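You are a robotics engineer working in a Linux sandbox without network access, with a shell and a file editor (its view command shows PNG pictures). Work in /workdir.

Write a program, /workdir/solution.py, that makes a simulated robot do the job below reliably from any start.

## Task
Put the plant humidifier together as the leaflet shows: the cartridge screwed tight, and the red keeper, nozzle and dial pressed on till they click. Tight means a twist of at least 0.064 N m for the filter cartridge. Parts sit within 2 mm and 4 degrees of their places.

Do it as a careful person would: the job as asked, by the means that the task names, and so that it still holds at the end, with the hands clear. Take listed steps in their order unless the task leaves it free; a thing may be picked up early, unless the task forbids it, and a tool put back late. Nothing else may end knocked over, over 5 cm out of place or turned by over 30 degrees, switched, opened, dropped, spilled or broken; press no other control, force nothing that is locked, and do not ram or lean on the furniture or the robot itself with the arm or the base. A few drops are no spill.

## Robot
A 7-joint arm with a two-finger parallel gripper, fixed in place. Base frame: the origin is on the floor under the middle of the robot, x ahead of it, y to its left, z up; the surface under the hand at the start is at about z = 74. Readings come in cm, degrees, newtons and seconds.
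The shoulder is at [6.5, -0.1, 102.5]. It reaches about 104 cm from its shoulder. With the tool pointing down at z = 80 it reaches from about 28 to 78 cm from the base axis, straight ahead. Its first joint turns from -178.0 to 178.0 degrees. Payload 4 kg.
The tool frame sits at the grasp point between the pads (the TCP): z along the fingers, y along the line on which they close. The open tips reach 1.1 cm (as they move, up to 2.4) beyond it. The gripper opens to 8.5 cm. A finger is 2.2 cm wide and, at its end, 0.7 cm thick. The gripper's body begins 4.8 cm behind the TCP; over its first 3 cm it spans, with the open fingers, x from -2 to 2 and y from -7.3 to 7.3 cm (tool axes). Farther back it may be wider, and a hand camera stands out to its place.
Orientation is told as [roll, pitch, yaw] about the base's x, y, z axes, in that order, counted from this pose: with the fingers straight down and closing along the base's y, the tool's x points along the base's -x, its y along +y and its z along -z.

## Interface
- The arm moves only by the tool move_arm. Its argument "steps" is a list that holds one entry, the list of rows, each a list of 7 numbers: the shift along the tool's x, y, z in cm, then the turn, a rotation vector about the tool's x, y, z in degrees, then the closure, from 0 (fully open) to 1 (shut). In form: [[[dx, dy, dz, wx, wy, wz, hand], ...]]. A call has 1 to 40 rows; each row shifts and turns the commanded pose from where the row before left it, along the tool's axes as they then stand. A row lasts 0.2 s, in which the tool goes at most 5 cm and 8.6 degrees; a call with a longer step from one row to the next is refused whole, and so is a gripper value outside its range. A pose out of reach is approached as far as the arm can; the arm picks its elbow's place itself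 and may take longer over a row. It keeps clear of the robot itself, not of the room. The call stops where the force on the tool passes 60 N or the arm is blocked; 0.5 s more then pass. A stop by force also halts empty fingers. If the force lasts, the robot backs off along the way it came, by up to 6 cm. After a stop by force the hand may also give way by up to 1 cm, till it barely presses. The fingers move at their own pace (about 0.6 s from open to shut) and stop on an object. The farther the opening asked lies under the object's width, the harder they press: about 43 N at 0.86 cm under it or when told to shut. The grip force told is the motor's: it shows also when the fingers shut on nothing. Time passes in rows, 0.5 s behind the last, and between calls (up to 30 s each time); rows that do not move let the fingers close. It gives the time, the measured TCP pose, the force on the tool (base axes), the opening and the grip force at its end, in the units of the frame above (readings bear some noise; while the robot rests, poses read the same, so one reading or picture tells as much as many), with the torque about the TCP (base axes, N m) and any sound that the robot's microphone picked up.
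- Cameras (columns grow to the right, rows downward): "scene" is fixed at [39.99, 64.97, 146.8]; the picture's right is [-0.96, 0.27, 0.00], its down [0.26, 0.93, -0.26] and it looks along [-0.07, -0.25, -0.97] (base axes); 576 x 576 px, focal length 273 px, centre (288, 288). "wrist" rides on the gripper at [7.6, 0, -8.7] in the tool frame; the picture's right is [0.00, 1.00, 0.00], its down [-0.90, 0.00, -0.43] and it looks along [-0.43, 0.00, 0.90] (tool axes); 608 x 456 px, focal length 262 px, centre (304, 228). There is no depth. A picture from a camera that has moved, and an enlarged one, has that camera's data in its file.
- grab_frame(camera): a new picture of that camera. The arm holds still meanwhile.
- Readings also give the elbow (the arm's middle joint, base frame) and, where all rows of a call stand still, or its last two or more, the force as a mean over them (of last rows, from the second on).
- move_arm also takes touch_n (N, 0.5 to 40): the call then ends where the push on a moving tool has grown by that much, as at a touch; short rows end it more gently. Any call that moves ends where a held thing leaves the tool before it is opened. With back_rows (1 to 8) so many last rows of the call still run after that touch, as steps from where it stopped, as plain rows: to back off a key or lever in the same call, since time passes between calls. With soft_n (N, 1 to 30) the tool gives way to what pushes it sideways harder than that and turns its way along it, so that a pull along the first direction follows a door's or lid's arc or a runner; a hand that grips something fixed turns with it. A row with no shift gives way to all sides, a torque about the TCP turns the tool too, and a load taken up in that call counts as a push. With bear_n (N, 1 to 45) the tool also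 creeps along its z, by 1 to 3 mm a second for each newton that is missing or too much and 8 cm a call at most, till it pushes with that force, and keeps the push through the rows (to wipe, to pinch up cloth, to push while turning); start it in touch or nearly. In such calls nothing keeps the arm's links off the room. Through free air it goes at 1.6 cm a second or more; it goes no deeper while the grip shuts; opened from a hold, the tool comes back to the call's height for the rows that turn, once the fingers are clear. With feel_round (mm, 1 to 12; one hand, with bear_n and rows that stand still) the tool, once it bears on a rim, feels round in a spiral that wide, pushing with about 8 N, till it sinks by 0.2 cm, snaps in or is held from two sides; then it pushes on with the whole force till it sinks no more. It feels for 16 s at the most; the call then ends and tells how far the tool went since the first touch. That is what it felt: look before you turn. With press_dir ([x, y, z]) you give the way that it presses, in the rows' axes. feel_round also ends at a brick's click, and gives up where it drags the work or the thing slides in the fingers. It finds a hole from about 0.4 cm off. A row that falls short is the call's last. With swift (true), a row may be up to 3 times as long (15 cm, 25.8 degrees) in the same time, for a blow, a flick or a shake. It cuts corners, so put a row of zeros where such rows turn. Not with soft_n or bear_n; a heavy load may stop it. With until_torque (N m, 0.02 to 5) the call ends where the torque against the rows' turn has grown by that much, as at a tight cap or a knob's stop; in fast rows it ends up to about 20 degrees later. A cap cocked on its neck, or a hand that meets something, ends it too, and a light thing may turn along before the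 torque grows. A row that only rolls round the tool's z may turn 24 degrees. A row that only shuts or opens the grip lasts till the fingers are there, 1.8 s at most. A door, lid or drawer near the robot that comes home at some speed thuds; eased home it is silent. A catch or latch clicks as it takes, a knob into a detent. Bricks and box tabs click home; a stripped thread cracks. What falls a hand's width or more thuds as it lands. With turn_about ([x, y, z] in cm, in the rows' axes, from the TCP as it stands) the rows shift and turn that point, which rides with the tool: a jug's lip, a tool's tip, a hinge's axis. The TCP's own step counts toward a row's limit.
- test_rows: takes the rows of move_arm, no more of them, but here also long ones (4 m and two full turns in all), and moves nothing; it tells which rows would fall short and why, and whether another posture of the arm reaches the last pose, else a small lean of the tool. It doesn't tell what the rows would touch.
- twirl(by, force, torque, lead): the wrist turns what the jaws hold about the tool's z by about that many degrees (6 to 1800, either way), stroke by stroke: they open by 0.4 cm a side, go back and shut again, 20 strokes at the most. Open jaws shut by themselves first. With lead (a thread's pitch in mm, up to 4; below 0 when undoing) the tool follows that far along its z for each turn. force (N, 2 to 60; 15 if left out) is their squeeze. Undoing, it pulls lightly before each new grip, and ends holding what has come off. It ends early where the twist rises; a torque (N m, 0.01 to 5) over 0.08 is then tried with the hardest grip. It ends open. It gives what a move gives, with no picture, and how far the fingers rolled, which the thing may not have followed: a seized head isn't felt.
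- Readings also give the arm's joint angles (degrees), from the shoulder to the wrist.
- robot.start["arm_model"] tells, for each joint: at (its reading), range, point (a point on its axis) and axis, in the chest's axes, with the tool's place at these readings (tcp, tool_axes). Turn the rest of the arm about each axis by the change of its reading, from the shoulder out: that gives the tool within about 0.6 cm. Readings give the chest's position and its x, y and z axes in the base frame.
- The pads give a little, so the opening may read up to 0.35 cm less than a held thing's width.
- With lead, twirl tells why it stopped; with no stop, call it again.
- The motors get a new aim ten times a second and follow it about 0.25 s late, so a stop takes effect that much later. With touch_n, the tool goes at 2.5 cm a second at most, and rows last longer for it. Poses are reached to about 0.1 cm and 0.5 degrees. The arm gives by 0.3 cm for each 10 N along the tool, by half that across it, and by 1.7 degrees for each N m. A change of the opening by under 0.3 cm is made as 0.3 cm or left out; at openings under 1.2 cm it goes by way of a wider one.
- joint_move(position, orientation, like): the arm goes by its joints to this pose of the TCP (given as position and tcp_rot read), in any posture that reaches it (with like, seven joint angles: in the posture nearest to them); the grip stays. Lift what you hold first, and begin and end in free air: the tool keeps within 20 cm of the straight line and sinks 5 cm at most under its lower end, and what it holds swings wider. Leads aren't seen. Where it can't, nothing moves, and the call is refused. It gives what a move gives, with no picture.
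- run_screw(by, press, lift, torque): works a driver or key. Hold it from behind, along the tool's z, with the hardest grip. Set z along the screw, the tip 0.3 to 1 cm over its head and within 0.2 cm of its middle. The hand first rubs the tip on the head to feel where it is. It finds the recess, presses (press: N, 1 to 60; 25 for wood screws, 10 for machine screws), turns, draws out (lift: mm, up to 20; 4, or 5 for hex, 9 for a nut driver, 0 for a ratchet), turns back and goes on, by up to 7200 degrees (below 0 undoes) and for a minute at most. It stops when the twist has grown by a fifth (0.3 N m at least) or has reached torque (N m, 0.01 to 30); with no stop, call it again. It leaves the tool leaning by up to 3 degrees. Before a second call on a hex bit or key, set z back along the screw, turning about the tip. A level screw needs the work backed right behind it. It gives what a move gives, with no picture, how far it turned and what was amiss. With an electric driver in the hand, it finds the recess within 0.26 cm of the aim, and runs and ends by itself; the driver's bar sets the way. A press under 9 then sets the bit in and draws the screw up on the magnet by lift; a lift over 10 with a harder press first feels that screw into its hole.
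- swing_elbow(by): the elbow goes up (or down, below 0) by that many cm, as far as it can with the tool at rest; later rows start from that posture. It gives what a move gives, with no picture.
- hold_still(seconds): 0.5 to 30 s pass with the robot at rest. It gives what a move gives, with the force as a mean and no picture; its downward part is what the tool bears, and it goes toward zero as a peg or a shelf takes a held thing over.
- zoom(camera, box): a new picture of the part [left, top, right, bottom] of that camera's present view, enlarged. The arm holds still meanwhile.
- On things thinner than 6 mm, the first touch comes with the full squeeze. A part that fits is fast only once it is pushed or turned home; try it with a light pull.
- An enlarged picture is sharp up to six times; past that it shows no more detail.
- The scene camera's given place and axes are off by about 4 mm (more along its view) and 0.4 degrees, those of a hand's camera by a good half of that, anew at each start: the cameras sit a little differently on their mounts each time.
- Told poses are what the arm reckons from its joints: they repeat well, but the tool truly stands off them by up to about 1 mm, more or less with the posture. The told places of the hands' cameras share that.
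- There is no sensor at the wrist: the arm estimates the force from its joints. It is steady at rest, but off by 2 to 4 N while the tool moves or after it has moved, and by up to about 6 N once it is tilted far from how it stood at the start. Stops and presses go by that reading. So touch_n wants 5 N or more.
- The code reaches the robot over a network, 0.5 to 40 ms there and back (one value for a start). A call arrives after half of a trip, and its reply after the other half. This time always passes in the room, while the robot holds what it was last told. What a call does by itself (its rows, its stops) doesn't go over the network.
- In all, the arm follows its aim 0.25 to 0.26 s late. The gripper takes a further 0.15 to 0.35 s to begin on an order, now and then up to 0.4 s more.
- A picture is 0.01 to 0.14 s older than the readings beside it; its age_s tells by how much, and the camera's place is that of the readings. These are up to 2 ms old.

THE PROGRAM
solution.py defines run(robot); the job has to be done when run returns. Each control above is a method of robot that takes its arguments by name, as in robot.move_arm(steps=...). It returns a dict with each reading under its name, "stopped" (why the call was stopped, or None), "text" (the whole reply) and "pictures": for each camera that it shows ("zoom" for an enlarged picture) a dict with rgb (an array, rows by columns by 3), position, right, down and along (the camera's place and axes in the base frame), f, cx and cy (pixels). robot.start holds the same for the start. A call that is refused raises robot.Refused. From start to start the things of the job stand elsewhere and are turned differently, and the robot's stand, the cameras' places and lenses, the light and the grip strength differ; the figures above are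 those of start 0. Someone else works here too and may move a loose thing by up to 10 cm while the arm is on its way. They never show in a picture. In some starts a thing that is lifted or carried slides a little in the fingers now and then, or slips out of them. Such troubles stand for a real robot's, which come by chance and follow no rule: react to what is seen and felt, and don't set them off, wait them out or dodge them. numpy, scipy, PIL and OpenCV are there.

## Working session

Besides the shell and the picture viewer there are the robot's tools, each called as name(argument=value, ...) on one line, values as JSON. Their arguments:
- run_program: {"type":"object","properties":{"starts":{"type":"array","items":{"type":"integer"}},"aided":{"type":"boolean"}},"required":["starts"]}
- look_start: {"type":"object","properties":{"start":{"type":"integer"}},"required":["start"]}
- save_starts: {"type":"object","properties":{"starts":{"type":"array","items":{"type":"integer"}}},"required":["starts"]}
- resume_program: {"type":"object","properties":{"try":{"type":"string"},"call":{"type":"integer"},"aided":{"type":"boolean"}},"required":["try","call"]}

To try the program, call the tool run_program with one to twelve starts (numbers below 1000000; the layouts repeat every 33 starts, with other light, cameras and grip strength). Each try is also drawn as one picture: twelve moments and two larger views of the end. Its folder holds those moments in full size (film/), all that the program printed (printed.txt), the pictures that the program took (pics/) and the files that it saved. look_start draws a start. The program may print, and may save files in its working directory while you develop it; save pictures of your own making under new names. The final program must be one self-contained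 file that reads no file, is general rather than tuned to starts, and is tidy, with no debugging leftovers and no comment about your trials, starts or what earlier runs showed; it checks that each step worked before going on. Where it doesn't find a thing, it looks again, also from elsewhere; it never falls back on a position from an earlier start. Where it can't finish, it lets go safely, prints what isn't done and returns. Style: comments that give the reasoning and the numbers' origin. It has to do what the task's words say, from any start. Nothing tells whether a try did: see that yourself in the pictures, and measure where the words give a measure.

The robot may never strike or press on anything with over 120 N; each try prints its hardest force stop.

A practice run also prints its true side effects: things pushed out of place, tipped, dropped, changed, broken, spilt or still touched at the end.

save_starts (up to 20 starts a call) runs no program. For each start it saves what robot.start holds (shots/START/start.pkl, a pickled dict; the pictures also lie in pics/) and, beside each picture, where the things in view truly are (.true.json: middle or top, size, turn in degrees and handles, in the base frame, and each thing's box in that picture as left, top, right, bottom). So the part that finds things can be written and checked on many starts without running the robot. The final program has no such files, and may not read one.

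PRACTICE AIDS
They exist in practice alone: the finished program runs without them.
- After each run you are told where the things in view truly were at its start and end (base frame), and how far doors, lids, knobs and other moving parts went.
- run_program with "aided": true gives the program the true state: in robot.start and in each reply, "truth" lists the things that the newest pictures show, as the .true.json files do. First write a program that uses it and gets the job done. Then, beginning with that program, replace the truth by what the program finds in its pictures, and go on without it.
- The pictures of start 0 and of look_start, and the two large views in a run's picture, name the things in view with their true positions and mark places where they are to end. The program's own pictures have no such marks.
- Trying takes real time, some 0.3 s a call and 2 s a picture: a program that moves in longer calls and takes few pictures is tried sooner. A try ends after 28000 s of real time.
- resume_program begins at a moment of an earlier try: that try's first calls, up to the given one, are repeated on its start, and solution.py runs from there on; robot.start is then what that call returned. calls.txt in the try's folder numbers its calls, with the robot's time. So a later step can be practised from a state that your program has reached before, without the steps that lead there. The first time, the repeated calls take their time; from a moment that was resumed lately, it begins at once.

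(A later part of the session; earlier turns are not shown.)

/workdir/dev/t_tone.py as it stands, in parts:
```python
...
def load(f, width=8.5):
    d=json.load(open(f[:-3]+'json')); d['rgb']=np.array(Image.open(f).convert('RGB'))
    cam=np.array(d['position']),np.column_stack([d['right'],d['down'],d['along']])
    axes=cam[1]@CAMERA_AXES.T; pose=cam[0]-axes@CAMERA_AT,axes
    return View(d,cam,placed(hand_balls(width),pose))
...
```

```bash
cd /workdir && cat src/60_bench.py
```

```text
# --------------------------------------------------------------------------
# Grips. A grip is the part's pose in the tool frame. The pads close across the part's
# axis, so the hand may turn freely about it between taking and placing. Only a part
# that lies awkwardly is taken by its ends, to be laid down in a better place.
# --------------------------------------------------------------------------

PAD = 1.1       # half a pad's width
ROOM = 0.7      # how far the jaws open beyond a part to let it go
HOVER = 4.0     # from so far above, the hand comes straight down
HANDY = (42.0, 63.0)    # between these distances from the shoulder it may both point down and tilt
HEADINGS = np.arange(-150.0, 151.0, 15.0)    # counted from outward
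TILTS = np.arange(-65.0, 66.0, 5.0)

# A way to take a part: its cost, the hand's pose, and the opening on the way down.
Grasp = namedtuple("Grasp", "cost hand opening")
# A way to set a part down: where, the hand's heading, and the part's quarter turns from upright.
Berth = namedtuple("Berth", "spot heading quarters")
# A part's way from a grasp to a berth, or to its seat if there is no berth.
Move = namedtuple("Move", "cost part grasp berth", defaults=[None])


def standing_grip(part, tilt):
    """The grip on an upright part; a tilted pad takes it near its lower corner."""
    axes = hand_axes(0.0, tilt)
    edge = np.array([-0.65 * np.clip(tilt / 25.0, -1, 1), 0.0, tip_reach(part.waist)])
    height = part.tips_at + (PAD - abs(edge[0])) * abs(np.sin(np.radians(tilt)))
    return relative((height * Z - axes @ edge, axes), (np.zeros(3), np.eye(3)))


def lying_grasps(part, pose, side, tilt, by_ends=False):
    """The hand's poses at a lying part, with the camera at its top (side 1) or foot (-1).

    To take it by its ends, the hand is a quarter turn farther round.
    """
    foot, axis = pose[0], pose[1][:, 2]
    heading = azimuth(side * axis) + 90.0 * by_ends
    axes, slant = hand_axes(heading, tilt), np.clip(tilt / 25.0, -1, 1)
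    # The pads' lower corner goes 0.3 over the surface. For standing the part up, it goes
    # so far from the foot that the other corner will be clear of the table. Between the
    # ends it stays short of the middle, so that the other corner is not beyond the part.
    along = 0.35 + 2 * PAD * np.cos(np.radians(tilt)) if side * tilt < -20 and not by_ends else 0.0
    shares = (0.8, 0.5, 0.2) if part.long else (np.clip(along / part.height, 0.5, 0.7),)
    foot = foot - by_ends * slant * min(0.9, part.radius - 0.4) * level(heading)
    edge = axes @ [-PAD * slant, 0.0, tip_reach(part.waist)]
    return [(foot + share * part.height * axis - (part.radius - 0.3) * Z - edge, axes)
            for share in shares]


def endwise(grip):
    """1 or -1 if the part's axis runs along the closing line, else 0."""
    return round(grip[1][1, 2])


def width_in(part, grip):
    return part.height if endwise(grip) else part.waist


def upright_tilt(grip):
    """The hand's tilt at which the part in it is upright.

    Held by its ends it never is; then it counts as lying with the hand straight down.
    """
    return -90.0 if endwise(grip) else np.degrees(np.arctan2(grip[1][0, 2], -grip[1][2, 2]))


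def holding(grip, foot, heading):
    """The hand's pose that has the held part upright, with its foot at a place."""
    axes = hand_axes(heading, upright_tilt(grip))
    return foot - axes @ grip[0], axes


def berthed(part, grip, berth):
    """The hand's pose at a berth, and how far the part has to drop for the pads to stay clear."""
    axes = hand_axes(berth.heading, upright_tilt(grip) + 90.0 * berth.quarters)
    middle = berth.spot + Z * (part.radius if berth.quarters % 2 else part.height / 2)
    point = middle - axes @ (grip[0] + grip[1][:, 2] * part.height / 2)
    lowest = point[2] + axes[2, 2] * tip_reach(part.waist) - PAD * abs(axes[2, 0])
    drop = max(0.0, berth.spot[2] + 0.2 - lowest)
    return (point + drop * Z, axes), drop


def cheapest(options):
    """The first-ranked of (cost, ...) options, or None if none has a finite cost."""
    return min((o for o in options if np.isfinite(o[0])), key=lambda o: o[0], default=None)


# --------------------------------------------------------------------------
# What stands on the bench, and plans for the hand among it
# --------------------------------------------------------------------------

class Bench:
    def __init__(self):
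        self.top = 74.0    # the task's figure; measured later with the camera's mount
        self.kit = make_kit()
        self.base, *self.steps = self.kit.values()
        self.ground = None
        self.unrest, self.dice = 0.0, np.random.default_rng(0)

    def whim(self):
        """A chance cost, so that a plan that has failed is not made again just as it was."""
        return self.dice.uniform(0.0, self.unrest)

    def stir(self, amount):
        """Let chance count for more, up to what a tight place costs."""
        self.unrest = min(0.6, self.unrest + amount)

    def table(self, points):
        return points[..., 2] - self.top

    def parts(self, *skipped):
        """The parts whose places are known, as obstacles."""
        return [p.obstacle() for p in self.kit.values() if p.pose is not None and p not in skipped]

    def things(self, *skipped):
        return self.parts(*skipped) + ([self.ground.distance] if self.ground else [])

    def place(self, part, pose):
        """Note a part's pose; what is seated on it goes along."""
        part.pose = pose
        for other in self.kit.values():
            if other.host is part and other.seated:
                self.place(other, pose and (other.seat, np.eye(3)))

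    def lose(self, part, where=None):
        """Forget a part's pose; it is to be looked for again, and may lie any way up."""
        part.last_seen = part.middle if where is None else where
        part.seated, part.done, part.tumbled = False, False, True
        self.place(part, None)
        if part is self.base and not self.kit["keeper"].seated:    # a jolt may throw the ring off
            self.kit["float ring"].done = False

    def surfaces(self):
        """Heights and colours of what a dropped part may lie on: the table, and the bowl or lid."""
        lid = self.kit["lid"]
        rise = lid.rise + LID_PLATE if lid.seated else FLOOR
        return [(self.top, "table"), (self.top + rise, "white")]

    def on_table(self, points):
        """Which points are over the table and within the arm's reach; the map may lack 6 cm."""
        near = reach(points) < 92.0
        return near & (self.ground.room(points) > -6.0) if self.ground else near

    def rests(self, part, pose):
        """Whether a part can be there: on the table beside the others, or on the base's top."""
        with self.supposing():
            part.pose = pose
            middle, aloft = part.middle, part.bottom[2] > self.top + 1.0
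        if aloft:
            return self.base.pose is not None and norm((middle - self.base.pose[0])[:2]) < 5.5
        return self.on_table(middle) and all(
            norm((middle - other.middle)[:2]) > (other.radius + part.radius) / 2
            for other in self.kit.values() if other is not part and other.pose)

    @contextmanager
    def supposing(self):
        """Changes to the parts' poses within this are taken back."""
        poses = {part: part.pose for part in self.kit.values()}
        try:
            yield
        finally:
            for part, pose in poses.items():
                part.pose = pose

    def rate(self, pose, opening, rise=HOVER, own=None):
        """The cost of bringing the hand straight down to a pose; infinite if it cannot be done."""
        postures = [posture(*raised(pose, height)) for height in (-0.5, rise)]
        if any(joints is None for joints in postures):
            return np.inf
        balls = hand_balls(opening)
        swept = np.vstack([placed(balls, raised(pose, h)) for h in np.linspace(0, rise, 4)])
        if clearance(swept, [self.table] + ([own.obstacle()] if own else [])) < 0.1:
            return np.inf
        if own:    # the camera has to see the part that is to be taken, too
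            eye = pose[0] + pose[1] @ CAMERA_AT + rise * Z
            sight = np.linspace([*eye, 0.0], [*(pose[0] + pose[1][:, 2]), 1.0], 16)[:-3]
            swept = np.vstack([swept, sight])
        room = clearance(swept, self.things(own))
        if room < 0.25:
            return np.inf
        return max(map(strain, postures)) + 0.6 * np.exp(-room / 0.8) + self.whim()

    def grasps(self, part, by_ends=False):
        """The best grasp at each tilt, with 0.8 between pad and part, or 0.4 where it is tight."""
        bottom, width = part.bottom, part.height if by_ends else part.waist
        if part.lying:
            groups = [[hand] for side, tilt in product((1, -1), TILTS)
                      for hand in lying_grasps(part, part.pose, side, tilt, by_ends)]
        elif part is self.base:    # by its boss, closing between the post and the stud
            groups = [[holding(standing_grip(part, t), bottom, azimuth(side * part.pose[1][:, 1]))]
                      for side in (1, -1) for t in (0.0, 10.0, 20.0)]
        else:
            headings = outward(bottom) + HEADINGS
            groups = [[holding(standing_grip(part, t), bottom, heading) for heading in headings]
                      for t in TILTS[np.abs(TILTS) <= 50]]

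        def best(group, opening, penalty):
            penalty += abs(heading_and_tilt(group[0][1])[1]) / 100
            return cheapest(Grasp(penalty + self.rate(hand, opening, own=part), hand, opening)
                            for hand in group)

        return list(filter(None, (best(group, width + 1.6, 0.0) or best(group, width + 0.8, 0.4)
                                  for group in groups)))

    def seating(self, part, grip):
        """The cost and the hand's heading for bringing a part in that grip to its seat."""
        if part.fastening == "screwed":    # the hand swings all round, about its own axis
            if abs(upright_tilt(grip)) > 2.5:
                return np.inf, None
            swept = [placed(hand_balls(part.waist + 1.2), holding(grip, part.seat, heading))
                     for heading in range(0, 360, 20)]
            if clearance(np.vstack(swept), self.things(self.base, part)) < 0.2:
                return np.inf, None
        foot, rise = part.seat + part.drop * Z, max(HOVER, part.depth + 1.5)
        return cheapest((self.rate(holding(grip, foot, heading), part.waist + ROOM, rise), heading)
                        for heading in outward(foot) + HEADINGS) or (np.inf, None)

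    def room_at(self, points, part):
        """How far the table is free round the points, the part itself aside."""
        gaps = [distance(points + height * Z) for distance in self.parts(part) for height in (1, 4)]
        return np.min([self.ground.room(points), *gaps], axis=0)

    def fan(self, centre, radii, angles):
        """Points on the table at these distances from the shoulder and angles from a centre."""
        return np.array([SHOULDER * [1, 1, 0] + radius * level(outward(centre) + angle)
                         for radius, angle in product(radii, angles)]) + self.top * Z

    def handy_points(self):
        return self.fan(self.base.pose[0], np.arange(*HANDY, 1.5), np.arange(-45.0, 46.0, 1.5))

    def spots(self, part, lying, avoid):
        """Up to ten free places to set a part down; roomy, handy and near ones first."""
        points = self.handy_points()
        room = self.room_at(points, part) - (max(part.radius, part.height / 2) if lying
                                             else part.radius)
        merit = (np.minimum(room, 6.0) - 0.1 * np.abs(reach(points) - np.mean(HANDY))
                 - 0.05 * norm(points - part.middle))
        if avoid is not None:    # the hand needs up to 20 round a part
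            merit += 0.4 * np.minimum(norm(points - avoid), 20.0)
        spots = []
        for i in np.argsort(-merit):
            if len(spots) < 10 and room[i] > 1.5 and all(norm(points[i] - s) > 5 for s in spots):
                spots.append(points[i])
        return spots

    def standing_up(self, part, pose, onward):
        """The cost of standing a part up that lay so.

        Setting it down costs the same wherever it lay; onward keeps that for each grip.
        """
        costs = []
        with self.supposing():
            part.pose = pose
            for side, tilt in product((1, -1), (45.0, 55.0, 65.0)):
                hand = lying_grasps(part, pose, side, -side * tilt)[0]
                grasp = Grasp(0.0, hand, part.waist + 1.6)
                cost = self.rate(grasp.hand, grasp.opening, own=part)
                if np.isfinite(cost) and (side, tilt) not in onward:
                    move = self.berthing(part, [grasp], False)
                    onward[side, tilt] = move.cost if move else np.inf
                costs.append(cost + onward.get((side, tilt), 0.0))
        return min(costs)

    def berthing(self, part, grasps, lying, avoid=None):
        """The cheapest move that leaves a part upright, or lying, in a handy place."""
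        options, onward, spots, start = [], {}, self.spots(part, lying, avoid), part.pose
        ways = list(product(grasps, (1, -1) if lying else (0,), HEADINGS))
        with self.supposing():
            part.pose = None
            for spot in spots:
                later = {}    # what standing it up from this spot will cost
                for grasp, quarters, heading in ways:
                    grip = relative(grasp.hand, start)
                    berth = Berth(spot, outward(spot) + heading, quarters)
                    pose, drop = berthed(part, grip, berth)
                    if drop > 0.7 or abs(wrap(upright_tilt(grip) + 90 * quarters)) > TILTS[-1] + 1:
                        continue
                    cost = grasp.cost + drop + self.rate(pose, width_in(part, grip) + ROOM)
                    if lying and np.isfinite(cost):
                        way = heading, quarters, endwise(grip)
                        if way not in later:
                            later[way] = self.standing_up(part, compose(pose, grip), onward)
                        cost += later[way]
                    options.append(Move(cost, part, grasp, berth))
                if any(move.cost < 1.5 + 0.3 * lying for move in options):
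                    break
        return cheapest(options)

    def shifting(self, part, lying, avoid=None):
        """The same from all of a part's grasps; from those by its ends if no other will do."""
        move = self.berthing(part, self.grasps(part), lying, avoid)
        if not move and lying and part.lying and not part.long:
            move = self.berthing(part, self.grasps(part, by_ends=True), lying, avoid)
        return move

    def own_move(self, part):
        """The next move of a part towards its seat, or None if the hand has no room for one.

        A part that cannot go straight there is first stood up in a handy place, and one
        that cannot be stood up from where it is, is first laid down there.
        """
        grasps, start = self.grasps(part), part.pose
        with self.supposing():
            part.pose = None
            move = cheapest(
                Move(grasp.cost + self.seating(part, relative(grasp.hand, start))[0], part, grasp)
                for grasp in grasps if start[1][2, 2] > 0.9)
            if move or part.seated or np.isinf(self.seat_cost(part)):
                return move
        return self.shifting(part, False) or self.shifting(part, True)

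    def next_move(self, part):
        """The part's own move, or one by which a neighbour, or at last the base, makes room."""
        move = self.own_move(part)
        loose = [p for p in self.steps if p is not part and p.pose and not p.seated]
        loose.sort(key=lambda p: min(p.obstacle()(part.middle), p.obstacle()(part.seat)))
        for count, other in enumerate(loose[:3]):
            if move:
                break
            with self.supposing():
                for nearer in loose[:count + 1]:
                    nearer.pose = None
                helps = self.own_move(part)
            move = helps and self.shifting(other, other.lying, part.middle)
        if not move:
            with self.supposing():
                self.place(self.base, None)
                helps = part.pose is None or self.grasps(part)
            move = helps and self.base_move(bearable=0.0, gain=-0.2)
        if not move:
            raise Trouble(f"the hand cannot get at the {part.name}")
        return move

    def fetching(self, current):
        """A move that brings a later part near, if the growing stack would bar the way to it."""
        for count, part in enumerate(self.steps):
            if part is current or part.seated or not part.pose or not self.kit["cartridge"].done:
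                continue
            with self.supposing():
                self.stack(self.steps[:count])
                barred = reach(part.middle) > HANDY[1] + 1.0 and not any(
                    grasp.cost < 0.9 for grasp in self.grasps(part))
            move = barred and self.shifting(part, part.lying)
            if move:
                return move
        return None

    def stack(self, parts):
        for part in parts:
            part.pose = part.seat, np.eye(3)

    def seat_cost(self, part):
        """The cost of seating a part in the grip that suits best."""
        return min(self.seating(part, standing_grip(part, tilt))[0] + abs(tilt) / 100
                   for tilt in (0.0, 10.0, 20.0, 30.0, 40.0))

    def base_cost(self, pose):
        """How hard the two most awkward steps would be with the base there."""
        cartridge, dial = self.kit["cartridge"], self.kit["dial"]
        with self.supposing():
            self.place(self.base, pose)
            cost = 0.0 if cartridge.done else self.seat_cost(cartridge)
            self.stack(self.steps)    # the dial goes on beside the whole stack
            dial.pose = None
            return cost + self.seat_cost(dial)

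    def base_move(self, bearable=1.3, gain=0.2):
        """A move that lowers the base's cost by the gain, if that is more than is bearable."""
        base, start = self.base, self.base.pose
        now = self.base_cost(start)
        if now < bearable or self.kit["tank"].seated:    # the tank covers the boss
            return None
        points = self.handy_points()
        options = []
        for point, off in product(points[self.room_at(points, base) > base.radius + 1.5],
                                  np.arange(-90.0, 91.0, 15.0)):
            pose = point, turn(Z * (outward(point) + 180.0 + off))
            underside = placed(base.balls[base.balls[:, 2] < 1.0], pose)[:, :3] - 0.5 * Z
            gap = self.room_at(underside, base).min() - 0.5
            # Best is well within reach, with the control box half towards the robot, room
            # for a finger all round, and little carrying.
            far = max(0.0, reach(point) - 55.0)
            if gap > 1.0:
                options.append((far / 8 + abs(abs(off) - 45) / 120 + max(0.0, 4.0 - gap) / 2
                                + norm(point - start[0]) / 15 + 2 * self.whim(), pose))
        grasps = self.grasps(base)
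        for _, pose in sorted(options, key=lambda option: option[0])[:30]:
            with self.supposing():
                base.pose = None
                ends = [compose(pose, relative(start, grasp.hand)) for grasp in grasps]
                move = cheapest(Move(grasp.cost + self.rate(end, base.waist + ROOM), base, grasp,
                                     Berth(pose[0], heading_and_tilt(end[1])[0], 0))
                                for grasp, end in zip(grasps, ends))
            if move and self.base_cost(pose) < min(now - gain, 2.0):
                return move
        return None

    def route(self, start, goal, balls, step, unseen):
        """Three legs of poses from start to goal: up, across and down.

        The way across is as low as keeps 1.5 from all things, and over the height of
        unseen ones.
        """
        obstacles, margin = [self.table, *self.things()], 1.5

        def room(poses, floor=0.0):
            swept = np.vstack([placed(balls, pose) for pose in poses])
            return min(clearance(swept, obstacles), clearance(swept, [self.table]) - floor)

        # Close to its ends a way cannot be freer than they are.
        needs = [min(margin, room([pose])) - 0.15 for pose in (start, goal)]
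        hop = norm((goal[0] - start[0])[:2]) < 1.0 and norm(turn_between(start[1], goal[1])) < 10
        climbs, lowest = ([start], [goal]), max(start[0][2], goal[0][2])
        for height in np.arange(lowest, max(lowest + 1.0, self.top + 44.0), 1.5):
            for climb, end, need in zip(climbs, (start, goal), needs):
                below = climb[-1][0][2]
                for z in np.linspace(below, height, 2 + int(height - below))[1:]:
                    climb.append(within_reach(raised(end, z - end[0][2])))
                    if climb[-1] is None or room(climb[-1:]) < need:
                        raise Trouble("no free way up or down for the hand")
            tops = climbs[0][-1], climbs[1][-1]
            floor, need = (0.0, min(needs)) if hop else (unseen, margin - 0.15)
            if room(swing_along(*tops, 1.0, 4.0), floor) >= need:
                # The arm lags, and would cut the first corner without a pause.
                return climbs[0][1:] + [tops[0]], swing_along(*tops, step, 7.0), climbs[1][-2::-1]
        raise Trouble("no free way across for the hand")

    def viewpoint(self, part, height, distance, side=Z, slant=0.0, facing=0.0):
        """A free pose whose camera sees a point of a part's axis, from above or from a side."""
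        target, way = part.point(height * Z), turn(np.cross(Z, side) * slant) @ Z
        if hidden(target[None], target + distance * way, self.parts(part))[0]:
            return None
        options = []
        for farther, heading, tilt in product((0, 4, 8), HEADINGS, np.arange(-10.0, 46.0, 5.0)):
            eye = target + (distance + farther) * way
            axes = hand_axes(outward(target) + heading, tilt)
            pose = eye - axes @ CAMERA_AT, axes
            # Where the target would show: the fingers fill the picture's lower part.
            seen = unit((target - eye) @ axes @ CAMERA_AXES)
            joints = posture(*pose) if seen[2] > 0.82 and seen[1] < 0.2 else None
            if joints is not None:
                options.append((strain(joints) + 3 * (1 - seen[2]) + abs(heading - facing) / 200
                                + farther / 8 + self.whim(), pose))
        obstacles = [self.table, *self.things()]
        for _, pose in sorted(options, key=lambda option: option[0]):
            if clearance(placed(hand_balls(WIDEST), pose), obstacles) > 2.0:
                return pose
        return None
```

```bash
cd /workdir && cat src/30_vision.py src/50_arm.py; cat dev/build.sh; cat dev/t_tone.py; cat dev/lg.sh; cat dev/sub.py
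```

```text
# --------------------------------------------------------------------------
# Pictures, and fitting a part's edges to them
# --------------------------------------------------------------------------

def sample(image, pixels):
    """The image's values at pixel coordinates (a grid of them); 0 outside the image."""
    pixels = np.clip(pixels - 0.5, -9, 9999).astype(np.float32)
    return cv2.remap(image, pixels[..., 0], pixels[..., 1], cv2.INTER_LINEAR)


def hidden(points, eye, obstacles, depth=0.05):
    """Which points lie behind an obstacle, found by stepping along their rays."""
    steps = np.concatenate([np.arange(0.1, 2.0, 0.1), np.arange(2.0, 18.0, 0.3)])
    steps = steps[steps < norm(points - eye).min()]
    probes = points[:, None] + unit(eye - points)[:, None] * steps[:, None]
    blocked = np.zeros(len(points), bool)
    for distance in obstacles:
        blocked |= (distance(probes) < -depth).any(axis=1)
    return blocked


class View:
    """A camera's pose and lens, with its picture and the hand's balls as they stood then."""

    def __init__(self, picture, camera, hand=None):
        self.rgb, self.f = picture.get("rgb"), picture["f"]
        self.centre = np.array([picture["cx"], picture["cy"]])
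        self.size = 2 * self.centre if self.rgb is None else np.array(self.rgb.shape[1::-1])
        self.camera, self.eye, self.hand = camera, camera[0], hand
        self.smooth, self.edginess = lru_cache()(self.smooth), lru_cache()(self.edginess)

    def project(self, points):
        local = (points - self.eye) @ self.camera[1]
        return self.centre + self.f * local[..., :2] / np.maximum(local[..., 2:], 1e-3)

    def rays(self, pixels):
        flat = (np.asarray(pixels, float) - self.centre) / self.f
        return np.concatenate([flat, np.ones_like(flat[..., :1])], -1) @ self.camera[1].T

    def on_level(self, pixels, z):
        """Where the rays through the pixels meet the height z."""
        rays = self.rays(pixels)
        return self.eye + rays * (z - self.eye[2]) / np.minimum(rays[..., 2:], -1e-3)

    def scale(self, point):
        """Pixels per cm at that point."""
        return self.f / np.maximum((point - self.eye) @ self.camera[1][:, 2], 1.0)

    def framed(self, points, margin=4):
        pixels = self.project(points)
        return np.all((pixels > margin) & (pixels < self.size - margin), axis=-1)

    def behind_hand(self, points):
        rays, centres, radii = unit(points - self.eye), self.hand[:, :3] - self.eye, self.hand[:, 3]
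        along = rays @ centres.T
        hit = (norm(centres) ** 2 - along ** 2 < radii ** 2) & (along > 0)
        hit &= (along < norm(points - self.eye)[:, None]) & (norm(centres) > radii + 0.5)
        return hit.any(axis=1)

    def shows(self, points, obstacles):
        """Which of the points are in plain sight, and near enough to be made out."""
        seen = self.framed(points) & ~self.behind_hand(points) & (norm(points - self.eye) < 70.0)
        if seen.any():
            seen[seen] = ~hidden(points[seen], self.eye, obstacles)
        return seen

    def smooth(self, blur):
        return cv2.GaussianBlur(self.rgb.astype(np.float32), (0, 0), blur)

    def edginess(self, pitch):
        """The products xx, xy and yy of the relative change over so many pixels."""
        image = self.smooth(0.7 * pitch)
        gain = (pitch / 8 / (image.mean(axis=2) + 25))[..., None]
        gx, gy = cv2.Sobel(image, -1, 1, 0) * gain, cv2.Sobel(image, -1, 0, 1) * gain
        return np.dstack([(gx * gx).sum(2), (gx * gy).sum(2), (gy * gy).sum(2)])

    def on_edges(self, points, tangents, pitch):
        """How well the points lie on edges that run their way; strong ones count as clear ones."""
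        pixels = self.project(points)
        tx, ty = np.moveaxis(unit(self.project(points + 0.01 * tangents) - pixels), -1, 0)
        xx, xy, yy = np.moveaxis(sample(self.edginess(pitch), pixels), -1, 0)
        across = xx * ty * ty - 2 * xy * tx * ty + yy * tx * tx
        return (across ** 2 / (xx + yy + 1e-9) / (across + 0.04 ** 2)) ** 2

    @cached_property
    def grain(self):
        """The usual change from one pixel to the next where there is no edge."""
        return np.median(norm(np.diff(self.smooth(1.0)[::4], axis=1)))

    @cached_property
    def tones(self):
        """Each pixel's log red/green, log blue/green and log brightness.

        Light and colour cast only add a constant to these.
        """
        red, green, blue = np.moveaxis(np.log(self.smooth(1.0) + 8), -1, 0)
        return np.dstack([red - green, blue - green, (red + green + blue) / 3])

    @cached_property
    def past_hand(self):
        """The pixels that the hand leaves free."""
        width, height = self.size
        grid = np.stack(np.meshgrid(np.arange(2, width, 4), np.arange(2, height, 4)), -1)
        covered = self.behind_hand(self.eye + 50 * self.rays(grid.reshape(-1, 2)))
        covered = cv2.dilate(covered.reshape(grid.shape[:2]).astype(np.uint8), np.ones((3, 3)))
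        return cv2.resize(covered, (width, height), interpolation=cv2.INTER_NEAREST) == 0


class Outline:
    """The edges of a part that a view should show, and their matches in the picture."""

    def __init__(self, view, part, pose, obstacles):
        self.view = view
        points, tangents = part.edges(pose, view.eye)
        world = pose[0] + points @ pose[1].T
        seen = view.shows(world, [part.obstacle(pose), *obstacles])
        self.points, self.tangents = points[seen], tangents[seen]
        # The silhouette always shows; an edge between two faces does only in the right light.
        hull = cv2.convexHull(view.project(world).astype(np.float32))
        inside = [cv2.pointPolygonTest(hull, tuple(pixel), True) for pixel in self.pixels(pose)]
        self.outer = np.array(inside) < 0.02 * view.scale(pose[0])
        self.importance = np.where(self.outer, 3.0, 1.0)
        self.image = view.smooth(1.0)

    def pixels(self, pose):
        return self.view.project(pose[0] + self.points @ pose[1].T)

    def normals(self, pose):
        ahead = self.view.project(pose[0] + (self.points + 0.01 * self.tangents) @ pose[1].T)
        return unit(ahead - self.pixels(pose))[:, ::-1] * [1, -1]

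    def search(self, pose, ways, span):
        """The pose, shifted by up to span along two ways, that lies best on the picture's edges."""
        scale = self.view.scale(pose[0] + pose[1] @ self.points.mean(axis=0))
        pitch = max(2, round(span * scale / 22))
        steps = np.arange(-span, span + 1e-6, pitch / scale)
        shifts = np.stack(np.meshgrid(steps, steps), -1).reshape(-1, 2) @ ways
        some = slice(None, None, 1 + len(self.points) // 250)
        points = pose[0] + self.points[some] @ pose[1].T + shifts[:, None]
        score = self.view.on_edges(points, self.tangents[some] @ pose[1].T, pitch)
        return pose[0] + shifts[np.argmax(score @ self.importance[some])], pose[1]

    def match(self, pose, window):
        """For each point, find the edge across it within so many pixels."""
        offsets = np.arange(-window - 1.0, window + 1.1, 0.5)
        pixels, self.normal = self.pixels(pose), self.normals(pose)
        strips = sample(self.image, pixels[:, None] + offsets[:, None] * self.normal[:, None])
        slope = norm(strips[:, 2:] - strips[:, :-2])
        left, mid, right = slope[:, :-2], slope[:, 1:-1], slope[:, 2:]
        offsets = offsets[2:-2]
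        # A clear edge changes the brightness by 2 % a pixel, and stands out of the grain.
        clear = np.hypot(0.02 * np.sqrt(self.importance) * (strips.mean(axis=(1, 2)) + 25),
                         2.5 * self.view.grain)[:, None]
        strength = np.where((mid >= left) & (mid > right), mid ** 2 / (mid ** 2 + clear ** 2), 0.0)
        nearest = np.argmax(strength * np.exp(-(offsets / window) ** 2), axis=1)
        best = np.arange(len(pixels)), nearest
        bend = np.minimum((left - 2 * mid + right)[best], -1e-9)
        offset = offsets[nearest] + np.clip(0.25 * (left - right)[best] / bend, -0.5, 0.5)
        self.found, self.weight = pixels + offset[:, None] * self.normal, strength[best]

    def misses(self, pose):
        return np.sum((self.pixels(pose) - self.found) * self.normal, axis=1)

    def refine(self, pose, ways, pivot):
        """The pose, moved in the given ways (shift and turn), that lies on the picture's edges."""
        def moved(amounts):
            shift, spin = np.split(amounts @ ways, 2)
            return pivot + shift + turn(spin) @ (pose[0] - pivot), turn(spin) @ pose[1]

        amounts, prior = np.zeros(len(ways)), np.eye(len(ways))
        for window in (7.0, 7.0, 6.0, 5.0, 4.0, 3.0, 3.0, 2.5):
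            self.match(moved(amounts), window)
            miss = self.misses(moved(amounts))
            slope = np.column_stack([self.misses(moved(amounts + 0.01 * way)) - miss
                                     for way in prior]) / 0.01
            # Neighbouring points err together, so some ten of them count as one reading.
            weight = 0.1 * self.weight / (1 + (2.5 * miss / window) ** 2) ** 2
            amounts -= np.linalg.solve(slope.T @ (weight[:, None] * slope) + prior,
                                       slope.T @ (weight * miss) + amounts)
        return moved(amounts)

    def hits(self, pose):
        """For each point, how clear an edge lies on it, from 0 to 1.

        The picture is good to 1.5 pixels, and the outlines to 0.035 cm.
        """
        self.match(pose, 3.0)
        slack = np.maximum(1.5, 0.035 * self.view.scale(pose[0] + self.points @ pose[1].T))
        return self.weight * (np.abs(self.misses(pose)) < slack)


class Fit:
    """The pose near a guess at which a part's edges match a view.

    shifts and turns are the ways in which it may move, each as long as the move to be
    expected. The first two shifts are searched over the span before refining. support
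    is the share of its edges that the picture shows; evidence weighs different guesses.
    """

    def __init__(self, view, part, guess, shifts, turns=(), span=0.0, obstacles=()):
        self.pose, self.support, self.evidence = guess, 0.0, -np.inf
        outline = Outline(view, part, guess, obstacles)
        if span and len(outline.points) >= 20:
            self.pose = outline.search(guess, unit(np.array(shifts[:2])), span)
            outline = Outline(view, part, self.pose, obstacles)
        if len(outline.points) < 20:
            return
        ways = np.array([[*s, 0, 0, 0] for s in shifts] + [[0, 0, 0, *t] for t in turns], float)
        pivot = self.pose[0] + self.pose[1] @ outline.points.mean(axis=0)
        self.pose = outline.refine(self.pose, ways, pivot)
        hits = outline.hits(self.pose)
        self.support = float(np.average(hits, weights=outline.importance))
        # Each hit counts against what lies midway between chance and a right outline.
        self.evidence = float((hits - np.where(outline.outer, 0.5, 0.25)) @ outline.importance)


def likeliest(fits):
    return max(fits, key=lambda fit: fit.evidence)


# --------------------------------------------------------------------------
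# The robot
# --------------------------------------------------------------------------

TOUCH = 7.0    # N; a touch that is sought. The reading is off by up to 4 while the arm moves.
BUMP = 11.0    # N; a touch that should not be


class Arm:
    """The robot's controls in terms of poses, with its latest readings."""

    def __init__(self, robot):
        self.robot = robot
        self.mount = (CAMERA_AT, CAMERA_AXES)    # the wrist camera in the tool frame
        self.lens = {k: robot.start["pictures"]["wrist"][k] for k in ("f", "cx", "cy")}
        self.clicked = False
        self.note(robot.start)
        self.asked, self.unloaded = self.width, self.force

    def note(self, reply):
        self.reply, self.width = reply, reply["grip_width"]
        self.force = np.array(reply["ft_force"])
        axes = Rotation.from_euler("xyz", reply["tcp_rot"], degrees=True).as_matrix() @ ROT_ZERO
        self.pose = np.array(reply["position"]), axes
        self.clicked |= bool(re.search(r"heard:.*(snap|click)", reply["text"]))
        log_reply(reply)  #DEV

    def call(self, control, **arguments):
        """Run a control; gives the reason if it was stopped."""
        log_call(control, arguments)  #DEV
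        try:
            self.note(getattr(self.robot, control)(**arguments))
        except self.robot.Refused as refusal:
            raise Trouble(f"{control} was refused: {refusal}") from refusal
        return self.reply["stopped"]

    def follow(self, poses, **options):
        """Move through the poses, one row each unless that is too long, and let the arm settle."""
        legs = zip([self.pose, *poses], poses)
        poses = [pose for a, b in legs for pose in poses_along(a, b, 4.5, 8.0)]    # limits: 5, 8.6
        closure = float(np.clip(1.0 - self.asked / WIDEST, 0.0, 1.0))
        rows = [[*map(float, relative(a, b)[0]), *map(float, turn_between(a[1], b[1])), closure]
                for a, b in zip([self.pose, *poses], poses)]
        stopped = None
        while rows and not stopped:
            stopped, rows = self.call("move_arm", steps=[rows[:40]], **options), rows[40:]
        self.call("hold_still", seconds=0.7)    # it creeps for about half a second
        return stopped

    def shift(self, by, step=1.0, **options):
        """Move straight, by so much a row."""
        end = self.pose[0] + by, self.pose[1]
        return self.follow(poses_along(self.pose, end, step, 1.0), **options)

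    def trim(self, goal, within, lever=np.zeros(3)):
        """Steer onto a pose close by, judged at a point of the tool; joints stick by 0.1 cm."""
        for gain in (1.0, 1.0, 0.7, 0.7, 0.5):
            point, axes = self.pose[0] + self.pose[1] @ lever, self.pose[1]
            miss, twist = goal[0] + goal[1] @ lever - point, turn_between(axes, goal[1])
            if norm(miss * [1, 1, 0.5]) < within and norm(twist * [1, 1, 0.3]) < 0.5:
                break
            axes = axes @ turn(gain * twist * (norm(twist) > 0.3))
            aim = point + gain * miss - axes @ lever, axes
            if self.follow(poses_along(self.pose, aim, 0.8, 3.0), touch_n=BUMP):
                break

    def tare(self):
        """Take the present force reading for none: it depends on the posture."""
        self.unloaded = self.force

    @property
    def load(self):
        """How hard the tool presses down."""
        return (self.force - self.unloaded)[2]

    def bear(self, load):
        """Move as far as the arm's springiness needs for it to press straight down that hard.

        The tool yields a little every way, and more about the shoulder and the elbow.
        """
        more = self.force - self.unloaded - load * Z
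        levers = self.pose[0] - SHOULDER, self.pose[0] - self.reply["elbow"]
        self.shift(0.03 * more + 1e-5 * sum(np.cross(np.cross(r, more), r) for r in levers), 0.15)

    def unwind(self):
        """Roll the last joint back from its stop, the hand being in free air."""
        roll = self.reply["joint angles"][6] - np.clip(self.reply["joint angles"][6], -90, 90)
        if roll:
            self.follow([(self.pose[0], self.pose[1] @ turn(Z * roll))])

    def jaws(self, opening):
        opening = float(np.clip(opening, 0.0, WIDEST))
        if abs(opening - self.asked) > 0.05:
            self.asked = opening
            self.follow([self.pose])

    def raise_elbow(self):
        """The elbow wanders sideways in long moves; the plans count on its being on top."""
        if abs(self.reply["joint angles"][2]) > 20.0:
            self.call("swing_elbow", by=30.0)
            self.call("hold_still", seconds=0.7)

    def straighten(self):
        """Joints 1 and 3 also wind against each other, which only a move by the joints undoes."""
        joints = posture(*self.pose, 1.0)
        if joints is not None and abs(self.reply["joint angles"][2]) > 20.0:
            with suppress(Trouble):
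                self.call("joint_move", position=self.reply["position"],
                          orientation=self.reply["tcp_rot"], like=joints.tolist())
                self.call("hold_still", seconds=0.7)
                say('  straightened', self.reply['joint angles'])  #DEV

    def view(self, picture, pose=None):
        pose = pose or self.pose
        return View(picture, compose(pose, self.mount), placed(hand_balls(self.width), pose))

    def snap(self):
        """The wrist camera's whole picture."""
        reply = self.robot.grab_frame(camera="wrist")
        note_truth(reply)  #DEV
        return self.view(reply["pictures"]["wrist"])

    def close_up(self, points, margin):
        """An enlarged wrist picture that shows the points with a margin in cm round them."""
        lens = self.view(self.lens)
        points = np.atleast_2d(points)[:, :3]
        pixels, size = lens.project(points), lens.size
        need = np.ptp(pixels, axis=0) / 2 + margin * lens.scale(points.mean(axis=0))
        # Sharp up to six times; over 55 pixels a cm would show only the parts' flutes.
        least = max(1 / 6, lens.scale(points.mean(axis=0)) / 55.0)
        half = size / 2 * min(1.0, max((2 * need / size).max(), least))
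        middle = np.clip((pixels.min(axis=0) + pixels.max(axis=0)) / 2, half, size - half)
        box = [int(round(v)) for v in (*(middle - half), *(middle + half))]
        reply = self.robot.zoom(camera="wrist", box=box)
        note_truth(reply)  #DEV
        return self.view(reply["pictures"]["zoom"])
#!/bin/bash
# build.sh [experiment.py]  -> dev build;  build.sh final -> clean build
cd /workdir
if [ "$1" = final ]; then cat src/*.py | grep -v '#DEV' > solution.py; else cat src/*.py dev/devtools.py ${1:+dev/$1} > solution.py; fi
python3 dev/lint.py $1
import glob, json, sys, time, os
from PIL import Image
exec(open('/workdir/solution.py').read())
np.set_printoptions(suppress=True, precision=2, linewidth=200)
def load(f, width=8.5):
    d=json.load(open(f[:-3]+'json')); d['rgb']=np.array(Image.open(f).convert('RGB'))
    cam=np.array(d['position']),np.column_stack([d['right'],d['down'],d['along']])
    axes=cam[1]@CAMERA_AXES.T; pose=cam[0]-axes@CAMERA_AT,axes
    return View(d,cam,placed(hand_balls(width),pose))
def first_views():
    seen={}
    for d in sorted(glob.glob('/workdir/runs/0[123]*'))[::-1]:
        s=int(d.split('start')[1])
        if s in seen: continue
        fs=[f for f in sorted(glob.glob(d+'/pics/*_wrist.png'))[1:4] if abs(json.load(open(f[:-3]+'json'))['position'][2]-114)<1.5]
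        if fs: seen[s]=fs
    return dict(sorted(seen.items()))
if __name__=='__main__':
    for s,fs in first_views().items():
        v=load(fs[0]); t=table_tone(v,None)
        sc=json.load(open(os.path.dirname(fs[0])+'/000_scene.json')); eye,al=np.array(sc['position']),np.array(sc['along']); aim=eye+al*(74-eye[2])/al[2]
        pts=aim+np.array([[x,y,0] for x in range(-15,16) for y in range(-15,16)])
        px=v.project(pts[None]); ok=sample(v.past_hand.astype(np.float32),px)[0]>.99; tn=sample(v.tones,px)[0][ok]; med=np.median(tn,axis=0)
        print(s,'tone',t,'aim',aim[:2],'med',med,'tint %.2f warmth %.2f'%(med[0]+.6*med[1],med[0]-med[1]),'share %.2f'%np.mean(norm((tn-med)/[.05,.05,.5])<1))
#!/bin/bash
# lg.sh dir : log without routine measures
grep -v "measure #.*sup 0.[5-9].*tilt [0-9]*$\|sup 0.[012].*REJECT\|  cal #" $1/log.txt | sed 's/np.float64//g; s/array//; s/ fill None//; s/  */ /g' | cut -c1-${2:-170}
def sub(f,a,b):
    f='/workdir/src/'+f if '/' not in f else f
    s=open(f).read(); assert s.count(a)==1,(f,a,s.count(a)); open(f,'w').write(s.replace(a,b))
def cut(f,a,b,new):
    f='/workdir/src/'+f if '/' not in f else f
    s=open(f).read(); assert s.count(a)==1,(f,a,s.count(a)); i=s.index(a); j=s.index(b,i+1) if b else len(s); open(f,'w').write(s[:i]+new+s[j:])
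```

```bash
cd /workdir && ls runs/034_start26 runs/034_start26/film; cat runs/034_start26/printed.txt; grep -n "" runs/034_start26/calls.txt | wc -l; head -5 runs/034_start26/calls.txt; ls runs/034_start26/pics | wc -l; cat dev/mont.py | head -40
```

```text
runs/034_start26:
calls.txt
film
film.png
pics
printed.txt
solution.py

runs/034_start26/film:
00_0s.png
01_54s.png
02_114s.png
03_164s.png
04_259s.png
05_438s.png
06_708s.png
07_924s.png
08_1152s.png
09_1353s.png
10_1665s.png
11_1953s.png
At the nozzle: the nozzle slipped out of the fingers.
At the nozzle: the nozzle has been moved.
At the nozzle: the hand cannot get at the nozzle.
At the nozzle: the nozzle is not where it seemed to be.
At the nozzle: the nozzle has been moved.
At the nozzle: the hand cannot get at the nozzle.
At the nozzle: the hand cannot get at the nozzle.
At the nozzle: the nozzle is not where it seemed to be.
At the nozzle: the hand cannot get at the nozzle.
At the nozzle: the nozzle is not where it seemed to be.
At the nozzle: the nozzle is not where it seemed to be.
At the nozzle: the hand cannot get at the nozzle.
Not done: nozzle, dial.
895
1 2.0 s move_arm
2 3.3 s hold_still
3 7.4 s move_arm
4 8.6 s hold_still
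5 9.4 s swing_elbow
812
import sys
from PIL import Image
def mont(files,out,cols=3,scale=1):
    ims=[Image.open(f).convert('RGB') if isinstance(f,str) else Image.fromarray(f) for f in files]
    if scale!=1: ims=[m.resize((int(m.width*scale),int(m.height*scale)),Image.LANCZOS) for m in ims]
    w=max(m.width for m in ims);h=max(m.height for m in ims)
    W=Image.new('RGB',(w*cols,h*((len(ims)+cols-1)//cols)))
    for i,m in enumerate(ims): W.paste(m,((i%cols)*w,(i//cols)*h))
    W.save(out)
if __name__=='__main__':
    mont(sys.argv[4:],sys.argv[1],int(sys.argv[2]),float(sys.argv[3]))
```

View /workdir/runs/034_start26/film.png

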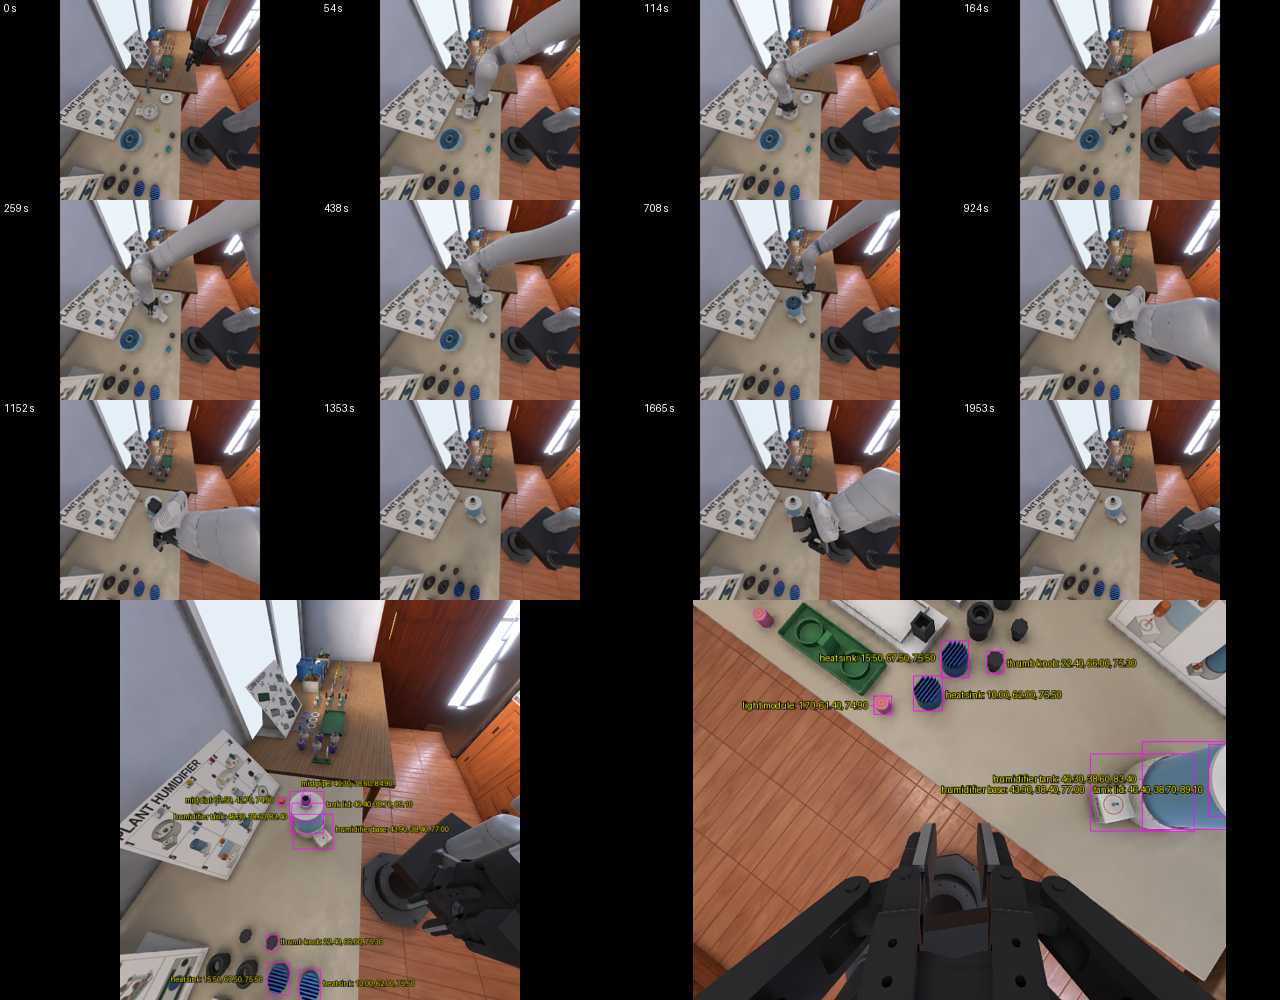

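```bash
cd /workdir && python3 - <<'E'
import glob,json
fs=sorted(glob.glob('runs/034_start26/pics/*.json'))
print(json.load(open(fs[5])))
for f in fs:
    d=json.load(open(f))
    print(f.split('/')[-1][:-5],[round(x,1) for x in d['position']],round(d['f']), end=' | ') if 95<int(f.split('/')[-1][:3])<175 else 0
E
awk '{print $4}' runs/034_start26/calls.txt | sort | uniq -c
```

```text
{'position': [42.27, 21.33, 114.01], 'right': [0.5067, -0.8621, -0.0039], 'down': [-0.8595, -0.5047, -0.0809], 'along': [0.0678, 0.0443, -0.9967], 'f': 1570.3, 'cx': 1824.0, 'cy': 42.0, 'age_s': 0.119}
098_zoom [44.2, 45.8, 90.7] 432 | 112_wrist [32.2, 32.9, 114.0] 262 | 113_zoom [32.2, 32.9, 114.0] 751 | 114_zoom [32.2, 32.9, 114.0] 1560 | 115_zoom [32.2, 32.9, 114.0] 1570 | 116_zoom [32.2, 32.9, 114.0] 1570 | 117_zoom [32.2, 32.9, 114.0] 878 | 118_zoom [32.2, 32.9, 114.0] 1095 | 119_zoom [32.2, 32.9, 114.0] 1283 | 120_zoom [32.2, 32.9, 114.0] 1570 | 121_zoom [32.2, 32.9, 114.0] 1570 | 127_wrist [41.0, 47.5, 111.5] 262 | 131_wrist [40.9, 47.5, 89.6] 262 | 132_zoom [40.9, 47.5, 89.6] 932 | 147_zoom [43.5, 47.0, 92.7] 727 | 148_zoom [43.5, 47.0, 92.7] 780 | 153_zoom [43.0, 48.8, 92.6] 727 | 168_zoom [43.0, 48.9, 93.6] 962 | 171_wrist [29.5, 34.9, 113.9] 262 | 172_zoom [29.5, 34.9, 113.9] 737 | 173_zoom [29.5, 34.9, 113.9] 1570 | 174_zoom [29.5, 34.9, 113.9] 1570 |      67 grab_frame
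    242 hold_still
     14 joint_move
    207 move_arm
     24 swing_elbow
      4 twirl
    337 zoom
```

```bash
cd /workdir && awk '$2>700 && $2<900' runs/034_start26/calls.txt | awk '{printf "%s:%s:%s ", $1,$2,$4}'; echo; python3 - <<'E'
import glob,json
fs=sorted(glob.glob('runs/034_start26/pics/*.json'))
for f in fs:
    d=json.load(open(f))
    print(f.split('/')[-1][:-5],[round(x,1) for x in d['position']],round(d['f']), end=' | ') if 470<int(f.split('/')[-1][:3])<560 else 0
E
```

```text
427:708.2:move_arm 428:709.4:hold_still 429:709.4:grab_frame 430:709.6:zoom 431:712.3:move_arm 432:713.5:hold_still 433:714.7:move_arm 434:715.9:hold_still 435:723.0:move_arm 436:724.2:hold_still 437:724.2:zoom 438:724.9:zoom 439:727.2:move_arm 440:728.4:hold_still 441:729.7:move_arm 442:731.0:hold_still 443:731.0:zoom 444:732.4:move_arm 445:733.6:hold_still 446:734.5:move_arm 447:735.7:hold_still 448:736.4:move_arm 449:737.6:hold_still 450:738.3:move_arm 451:739.6:hold_still 452:740.3:move_arm 453:741.5:hold_still 454:742.2:move_arm 455:743.5:hold_still 456:748.8:move_arm 457:750.0:hold_still 458:750.9:move_arm 459:752.1:hold_still 460:753.2:move_arm 461:754.5:hold_still 462:755.8:move_arm 463:757.0:hold_still 464:757.0:zoom 465:761.7:move_arm 466:762.9:hold_still 467:762.9:grab_frame 468:763.0:zoom 469:763.5:zoom 470:763.9:zoom 471:765.9:move_arm 472:767.1:hold_still 473:771.0:move_arm 474:772.2:hold_still 475:772.3:grab_frame 476:782.0:move_arm 477:783.2:hold_still 478:783.2:grab_frame 479:783.3:zoom 480:784.4:move_arm 481:785.6:hold_still 482:788.1:move_arm 483:789.3:hold_still 484:790.0:move_arm 485:791.3:hold_still 486:792.4:move_arm 487:793.6:hold_still 488:798.1:move_arm 489:799.3:hold_still 490:803.6:move_arm 491:804.8:hold_still 492:805.6:swing_elbow 493:806.9:hold_still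 494:809.7:joint_move 495:811.0:hold_still 496:811.0:grab_frame 497:811.0:zoom 498:811.6:zoom 499:812.7:zoom 500:816.0:zoom 501:819.3:zoom 502:828.8:move_arm 503:830.0:hold_still 504:830.8:swing_elbow 505:832.0:hold_still 506:833.7:joint_move 507:834.9:hold_still 508:834.9:grab_frame 509:836.4:zoom 510:840.3:zoom 511:844.5:zoom 512:848.6:zoom 513:851.9:zoom 514:855.9:zoom 515:860.0:zoom 516:863.6:zoom 517:867.3:zoom 518:876.9:move_arm 519:878.1:hold_still 520:879.3:swing_elbow 521:880.5:hold_still 522:882.7:joint_move 523:883.9:hold_still 524:883.9:grab_frame 525:885.0:zoom 526:888.4:zoom 527:892.1:zoom 528:895.9:zoom 529:899.3:zoom 
471_wrist [58.1, 26.2, 111.4] 262 | 475_wrist [58.1, 26.2, 90.3] 262 | 476_zoom [58.1, 26.2, 90.3] 576 | 483_zoom [46.2, 38.6, 105.2] 481 | 484_zoom [46.2, 38.6, 105.2] 678 | 489_zoom [51.7, 43.7, 105.3] 478 | 511_zoom [51.7, 43.7, 104.2] 614 | 514_wrist [37.4, 41.5, 114.0] 262 | 515_zoom [37.4, 41.5, 114.0] 733 | 516_zoom [37.4, 41.5, 114.0] 1570 | 517_zoom [37.4, 41.5, 114.0] 1570 | 522_wrist [28.3, 45.9, 110.7] 262 | 525_wrist [28.4, 45.9, 88.9] 262 | 526_zoom [28.4, 45.9, 88.9] 889 | 544_wrist [39.2, 25.9, 113.9] 262 | 545_zoom [39.2, 25.9, 113.9] 746 | 546_zoom [39.2, 25.9, 113.9] 1570 | 547_zoom [39.2, 25.9, 113.9] 1356 | 548_zoom [39.2, 25.9, 113.9] 1560 | 549_zoom [39.2, 25.9, 113.9] 1570 | 557_wrist [27.9, 47.1, 113.9] 262 | 558_zoom [27.9, 47.1, 113.9] 1570 | 559_zoom [27.9, 47.1, 113.9] 1570 | 
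```

```bash
cd /workdir && python3 dev/mont.py v/a.png 3 0.8 runs/034_start26/pics/514_wrist.png runs/034_start26/pics/522_wrist.png runs/034_start26/pics/525_wrist.png runs/034_start26/pics/544_wrist.png runs/034_start26/pics/557_wrist.png runs/034_start26/pics/547_zoom.png; cat dev/devtools.py
```

```text
import pickle, time, os
np.set_printoptions(suppress=True, precision=2, linewidth=200)
VERBOSE = False
_known = {'stops so far','out of reach, approached as far as the arm can','mean force','text','t','position','tcp_rot','ft_force','moment','grip_width','grip_force','joint angles','elbow','chest position','chest axes','pictures','truth','arm_model',"joints allow a turn about the tool's z of"}
_calls = [0]
def log_call(control, arguments):
    _calls[0] += 1
    if VERBOSE or control == 'twirl': say('   >', control, {k: (len(v[0]) if k == 'steps' else v) for k, v in arguments.items()})
def log_reply(r):
    extra = [l[:130] for l in r['text'].split('\n') if l.split(':')[0] not in _known and 'changed by as much' not in l and l.strip()]
    if VERBOSE or (extra and r['t'] > 0):
        say('   <', r['t'], r['position'], r['tcp_rot'], 'F', r.get('mean force', r['ft_force']), 'M', r['moment'], 'w', r['grip_width'], r['grip_force'], extra or '')
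_count = [0]
def keep(view, name, **more):
    _count[0] += 1
    d = {k: v for k, v in view.__dict__.items() if k in ('f','centre','camera','hand')}
    d['jpg'] = cv2.imencode('.jpg', view.rgb, [cv2.IMWRITE_JPEG_QUALITY, 97])[1]
    pickle.dump(dict(view=d, truth={n: TRUTH[n] for n in FRESH}, **more), open('k%03d_%s.pkl' % (_count[0], name.replace(' ', '_')), 'wb'))
TRUE = {'base':'humidifier base','float ring':'float ring','keeper':'float keeper','cartridge':'filter cartridge','tank':'humidifier tank','pipe':'mist pipe','lid':'tank lid','nozzle':'mist nozzle','dial':'mist dial'}
def true_pose(part, t):
    c = np.array(t['centre'], float)
    if part.name == 'base':
        axes = turn(Z * (t['yaw'] - 90)); return c - axes @ [2.4, 0, 3.0], axes
    axes = np.eye(3) if t['tilt'] < 45 else axes_along(-level(t['yaw']))
    return c - axes[:, 2] * part.height / 2, axes
TRUTH = {}; FRESH = set()
def note_truth(r):
    _calls[0] += 1
    FRESH.clear()
    for t in r.get('truth') or []:
        old = TRUTH.get(t['name'])
        if old and t['name'] in TRUE.values() and t['centre'][2] < 82 and abs(old['centre'][2] - t['centre'][2]) < .2 and norm(np.array(old['centre']) - t['centre']) > 1.5 and old['centre'][2] - 74 < dict(zip(TRUE.values(), (3.2, .9, .9, 1.8, 5.2, 7.7, 1.6, 1.5, 1.1)))[t['name']]: say('  TRUTH moved', t['name'], old['centre'], t['centre'], 'last seen at call', old['call'])
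        t['call'] = _calls[0]
        TRUTH[t['name']] = t; FRESH.add(t['name'])
def log_fit(what, view, part, guess, fit, share, needed, hand=None, **more):
    mid = lambda p: p[0] + p[1][:, 2] * part.height / 2
    out = ['  %s #%d' % (what, _count[0] + 1), part.name, 'sup', fit.support, 'fill', share and '%.2f/%.2f' % tuple(share), 'moved', mid(fit.pose) - mid(guess), 'turn %.1f' % (angle_between(guess[1][:, 2], fit.pose[1][:, 2]) if part.name != 'base' else turn_between(guess[1], fit.pose[1])[2])]
    if TRUE[part.name] in FRESH:
        t = TRUTH[TRUE[part.name]]; tp = true_pose(part, t)
        out += ['ERR', mid(fit.pose) - mid(tp), 'ang %.0f' % (angle_between(tp[1][:, 2], fit.pose[1][:, 2]) if part.name != 'base' else turn_between(tp[1], fit.pose[1])[2]), 'tilt', t['tilt']]
    if fit.support <= needed: out += ['REJECT']
    say(*out)
    keep(view, what + '_' + part.name, part=part.name, pose=fit.pose, guess=guess, hand=hand, support=fit.support, share=share, **more)
def final_truth(job):
    job.arm.snap(); say('END t', job.arm.reply['t'], 'cpu %.0f' % time.process_time())
def say(*a):
    with open('log.txt', 'a') as f: print('%4d' % _calls[0], *[('%.2f' % v if isinstance(v, float) else v) for v in a], file=f)
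```

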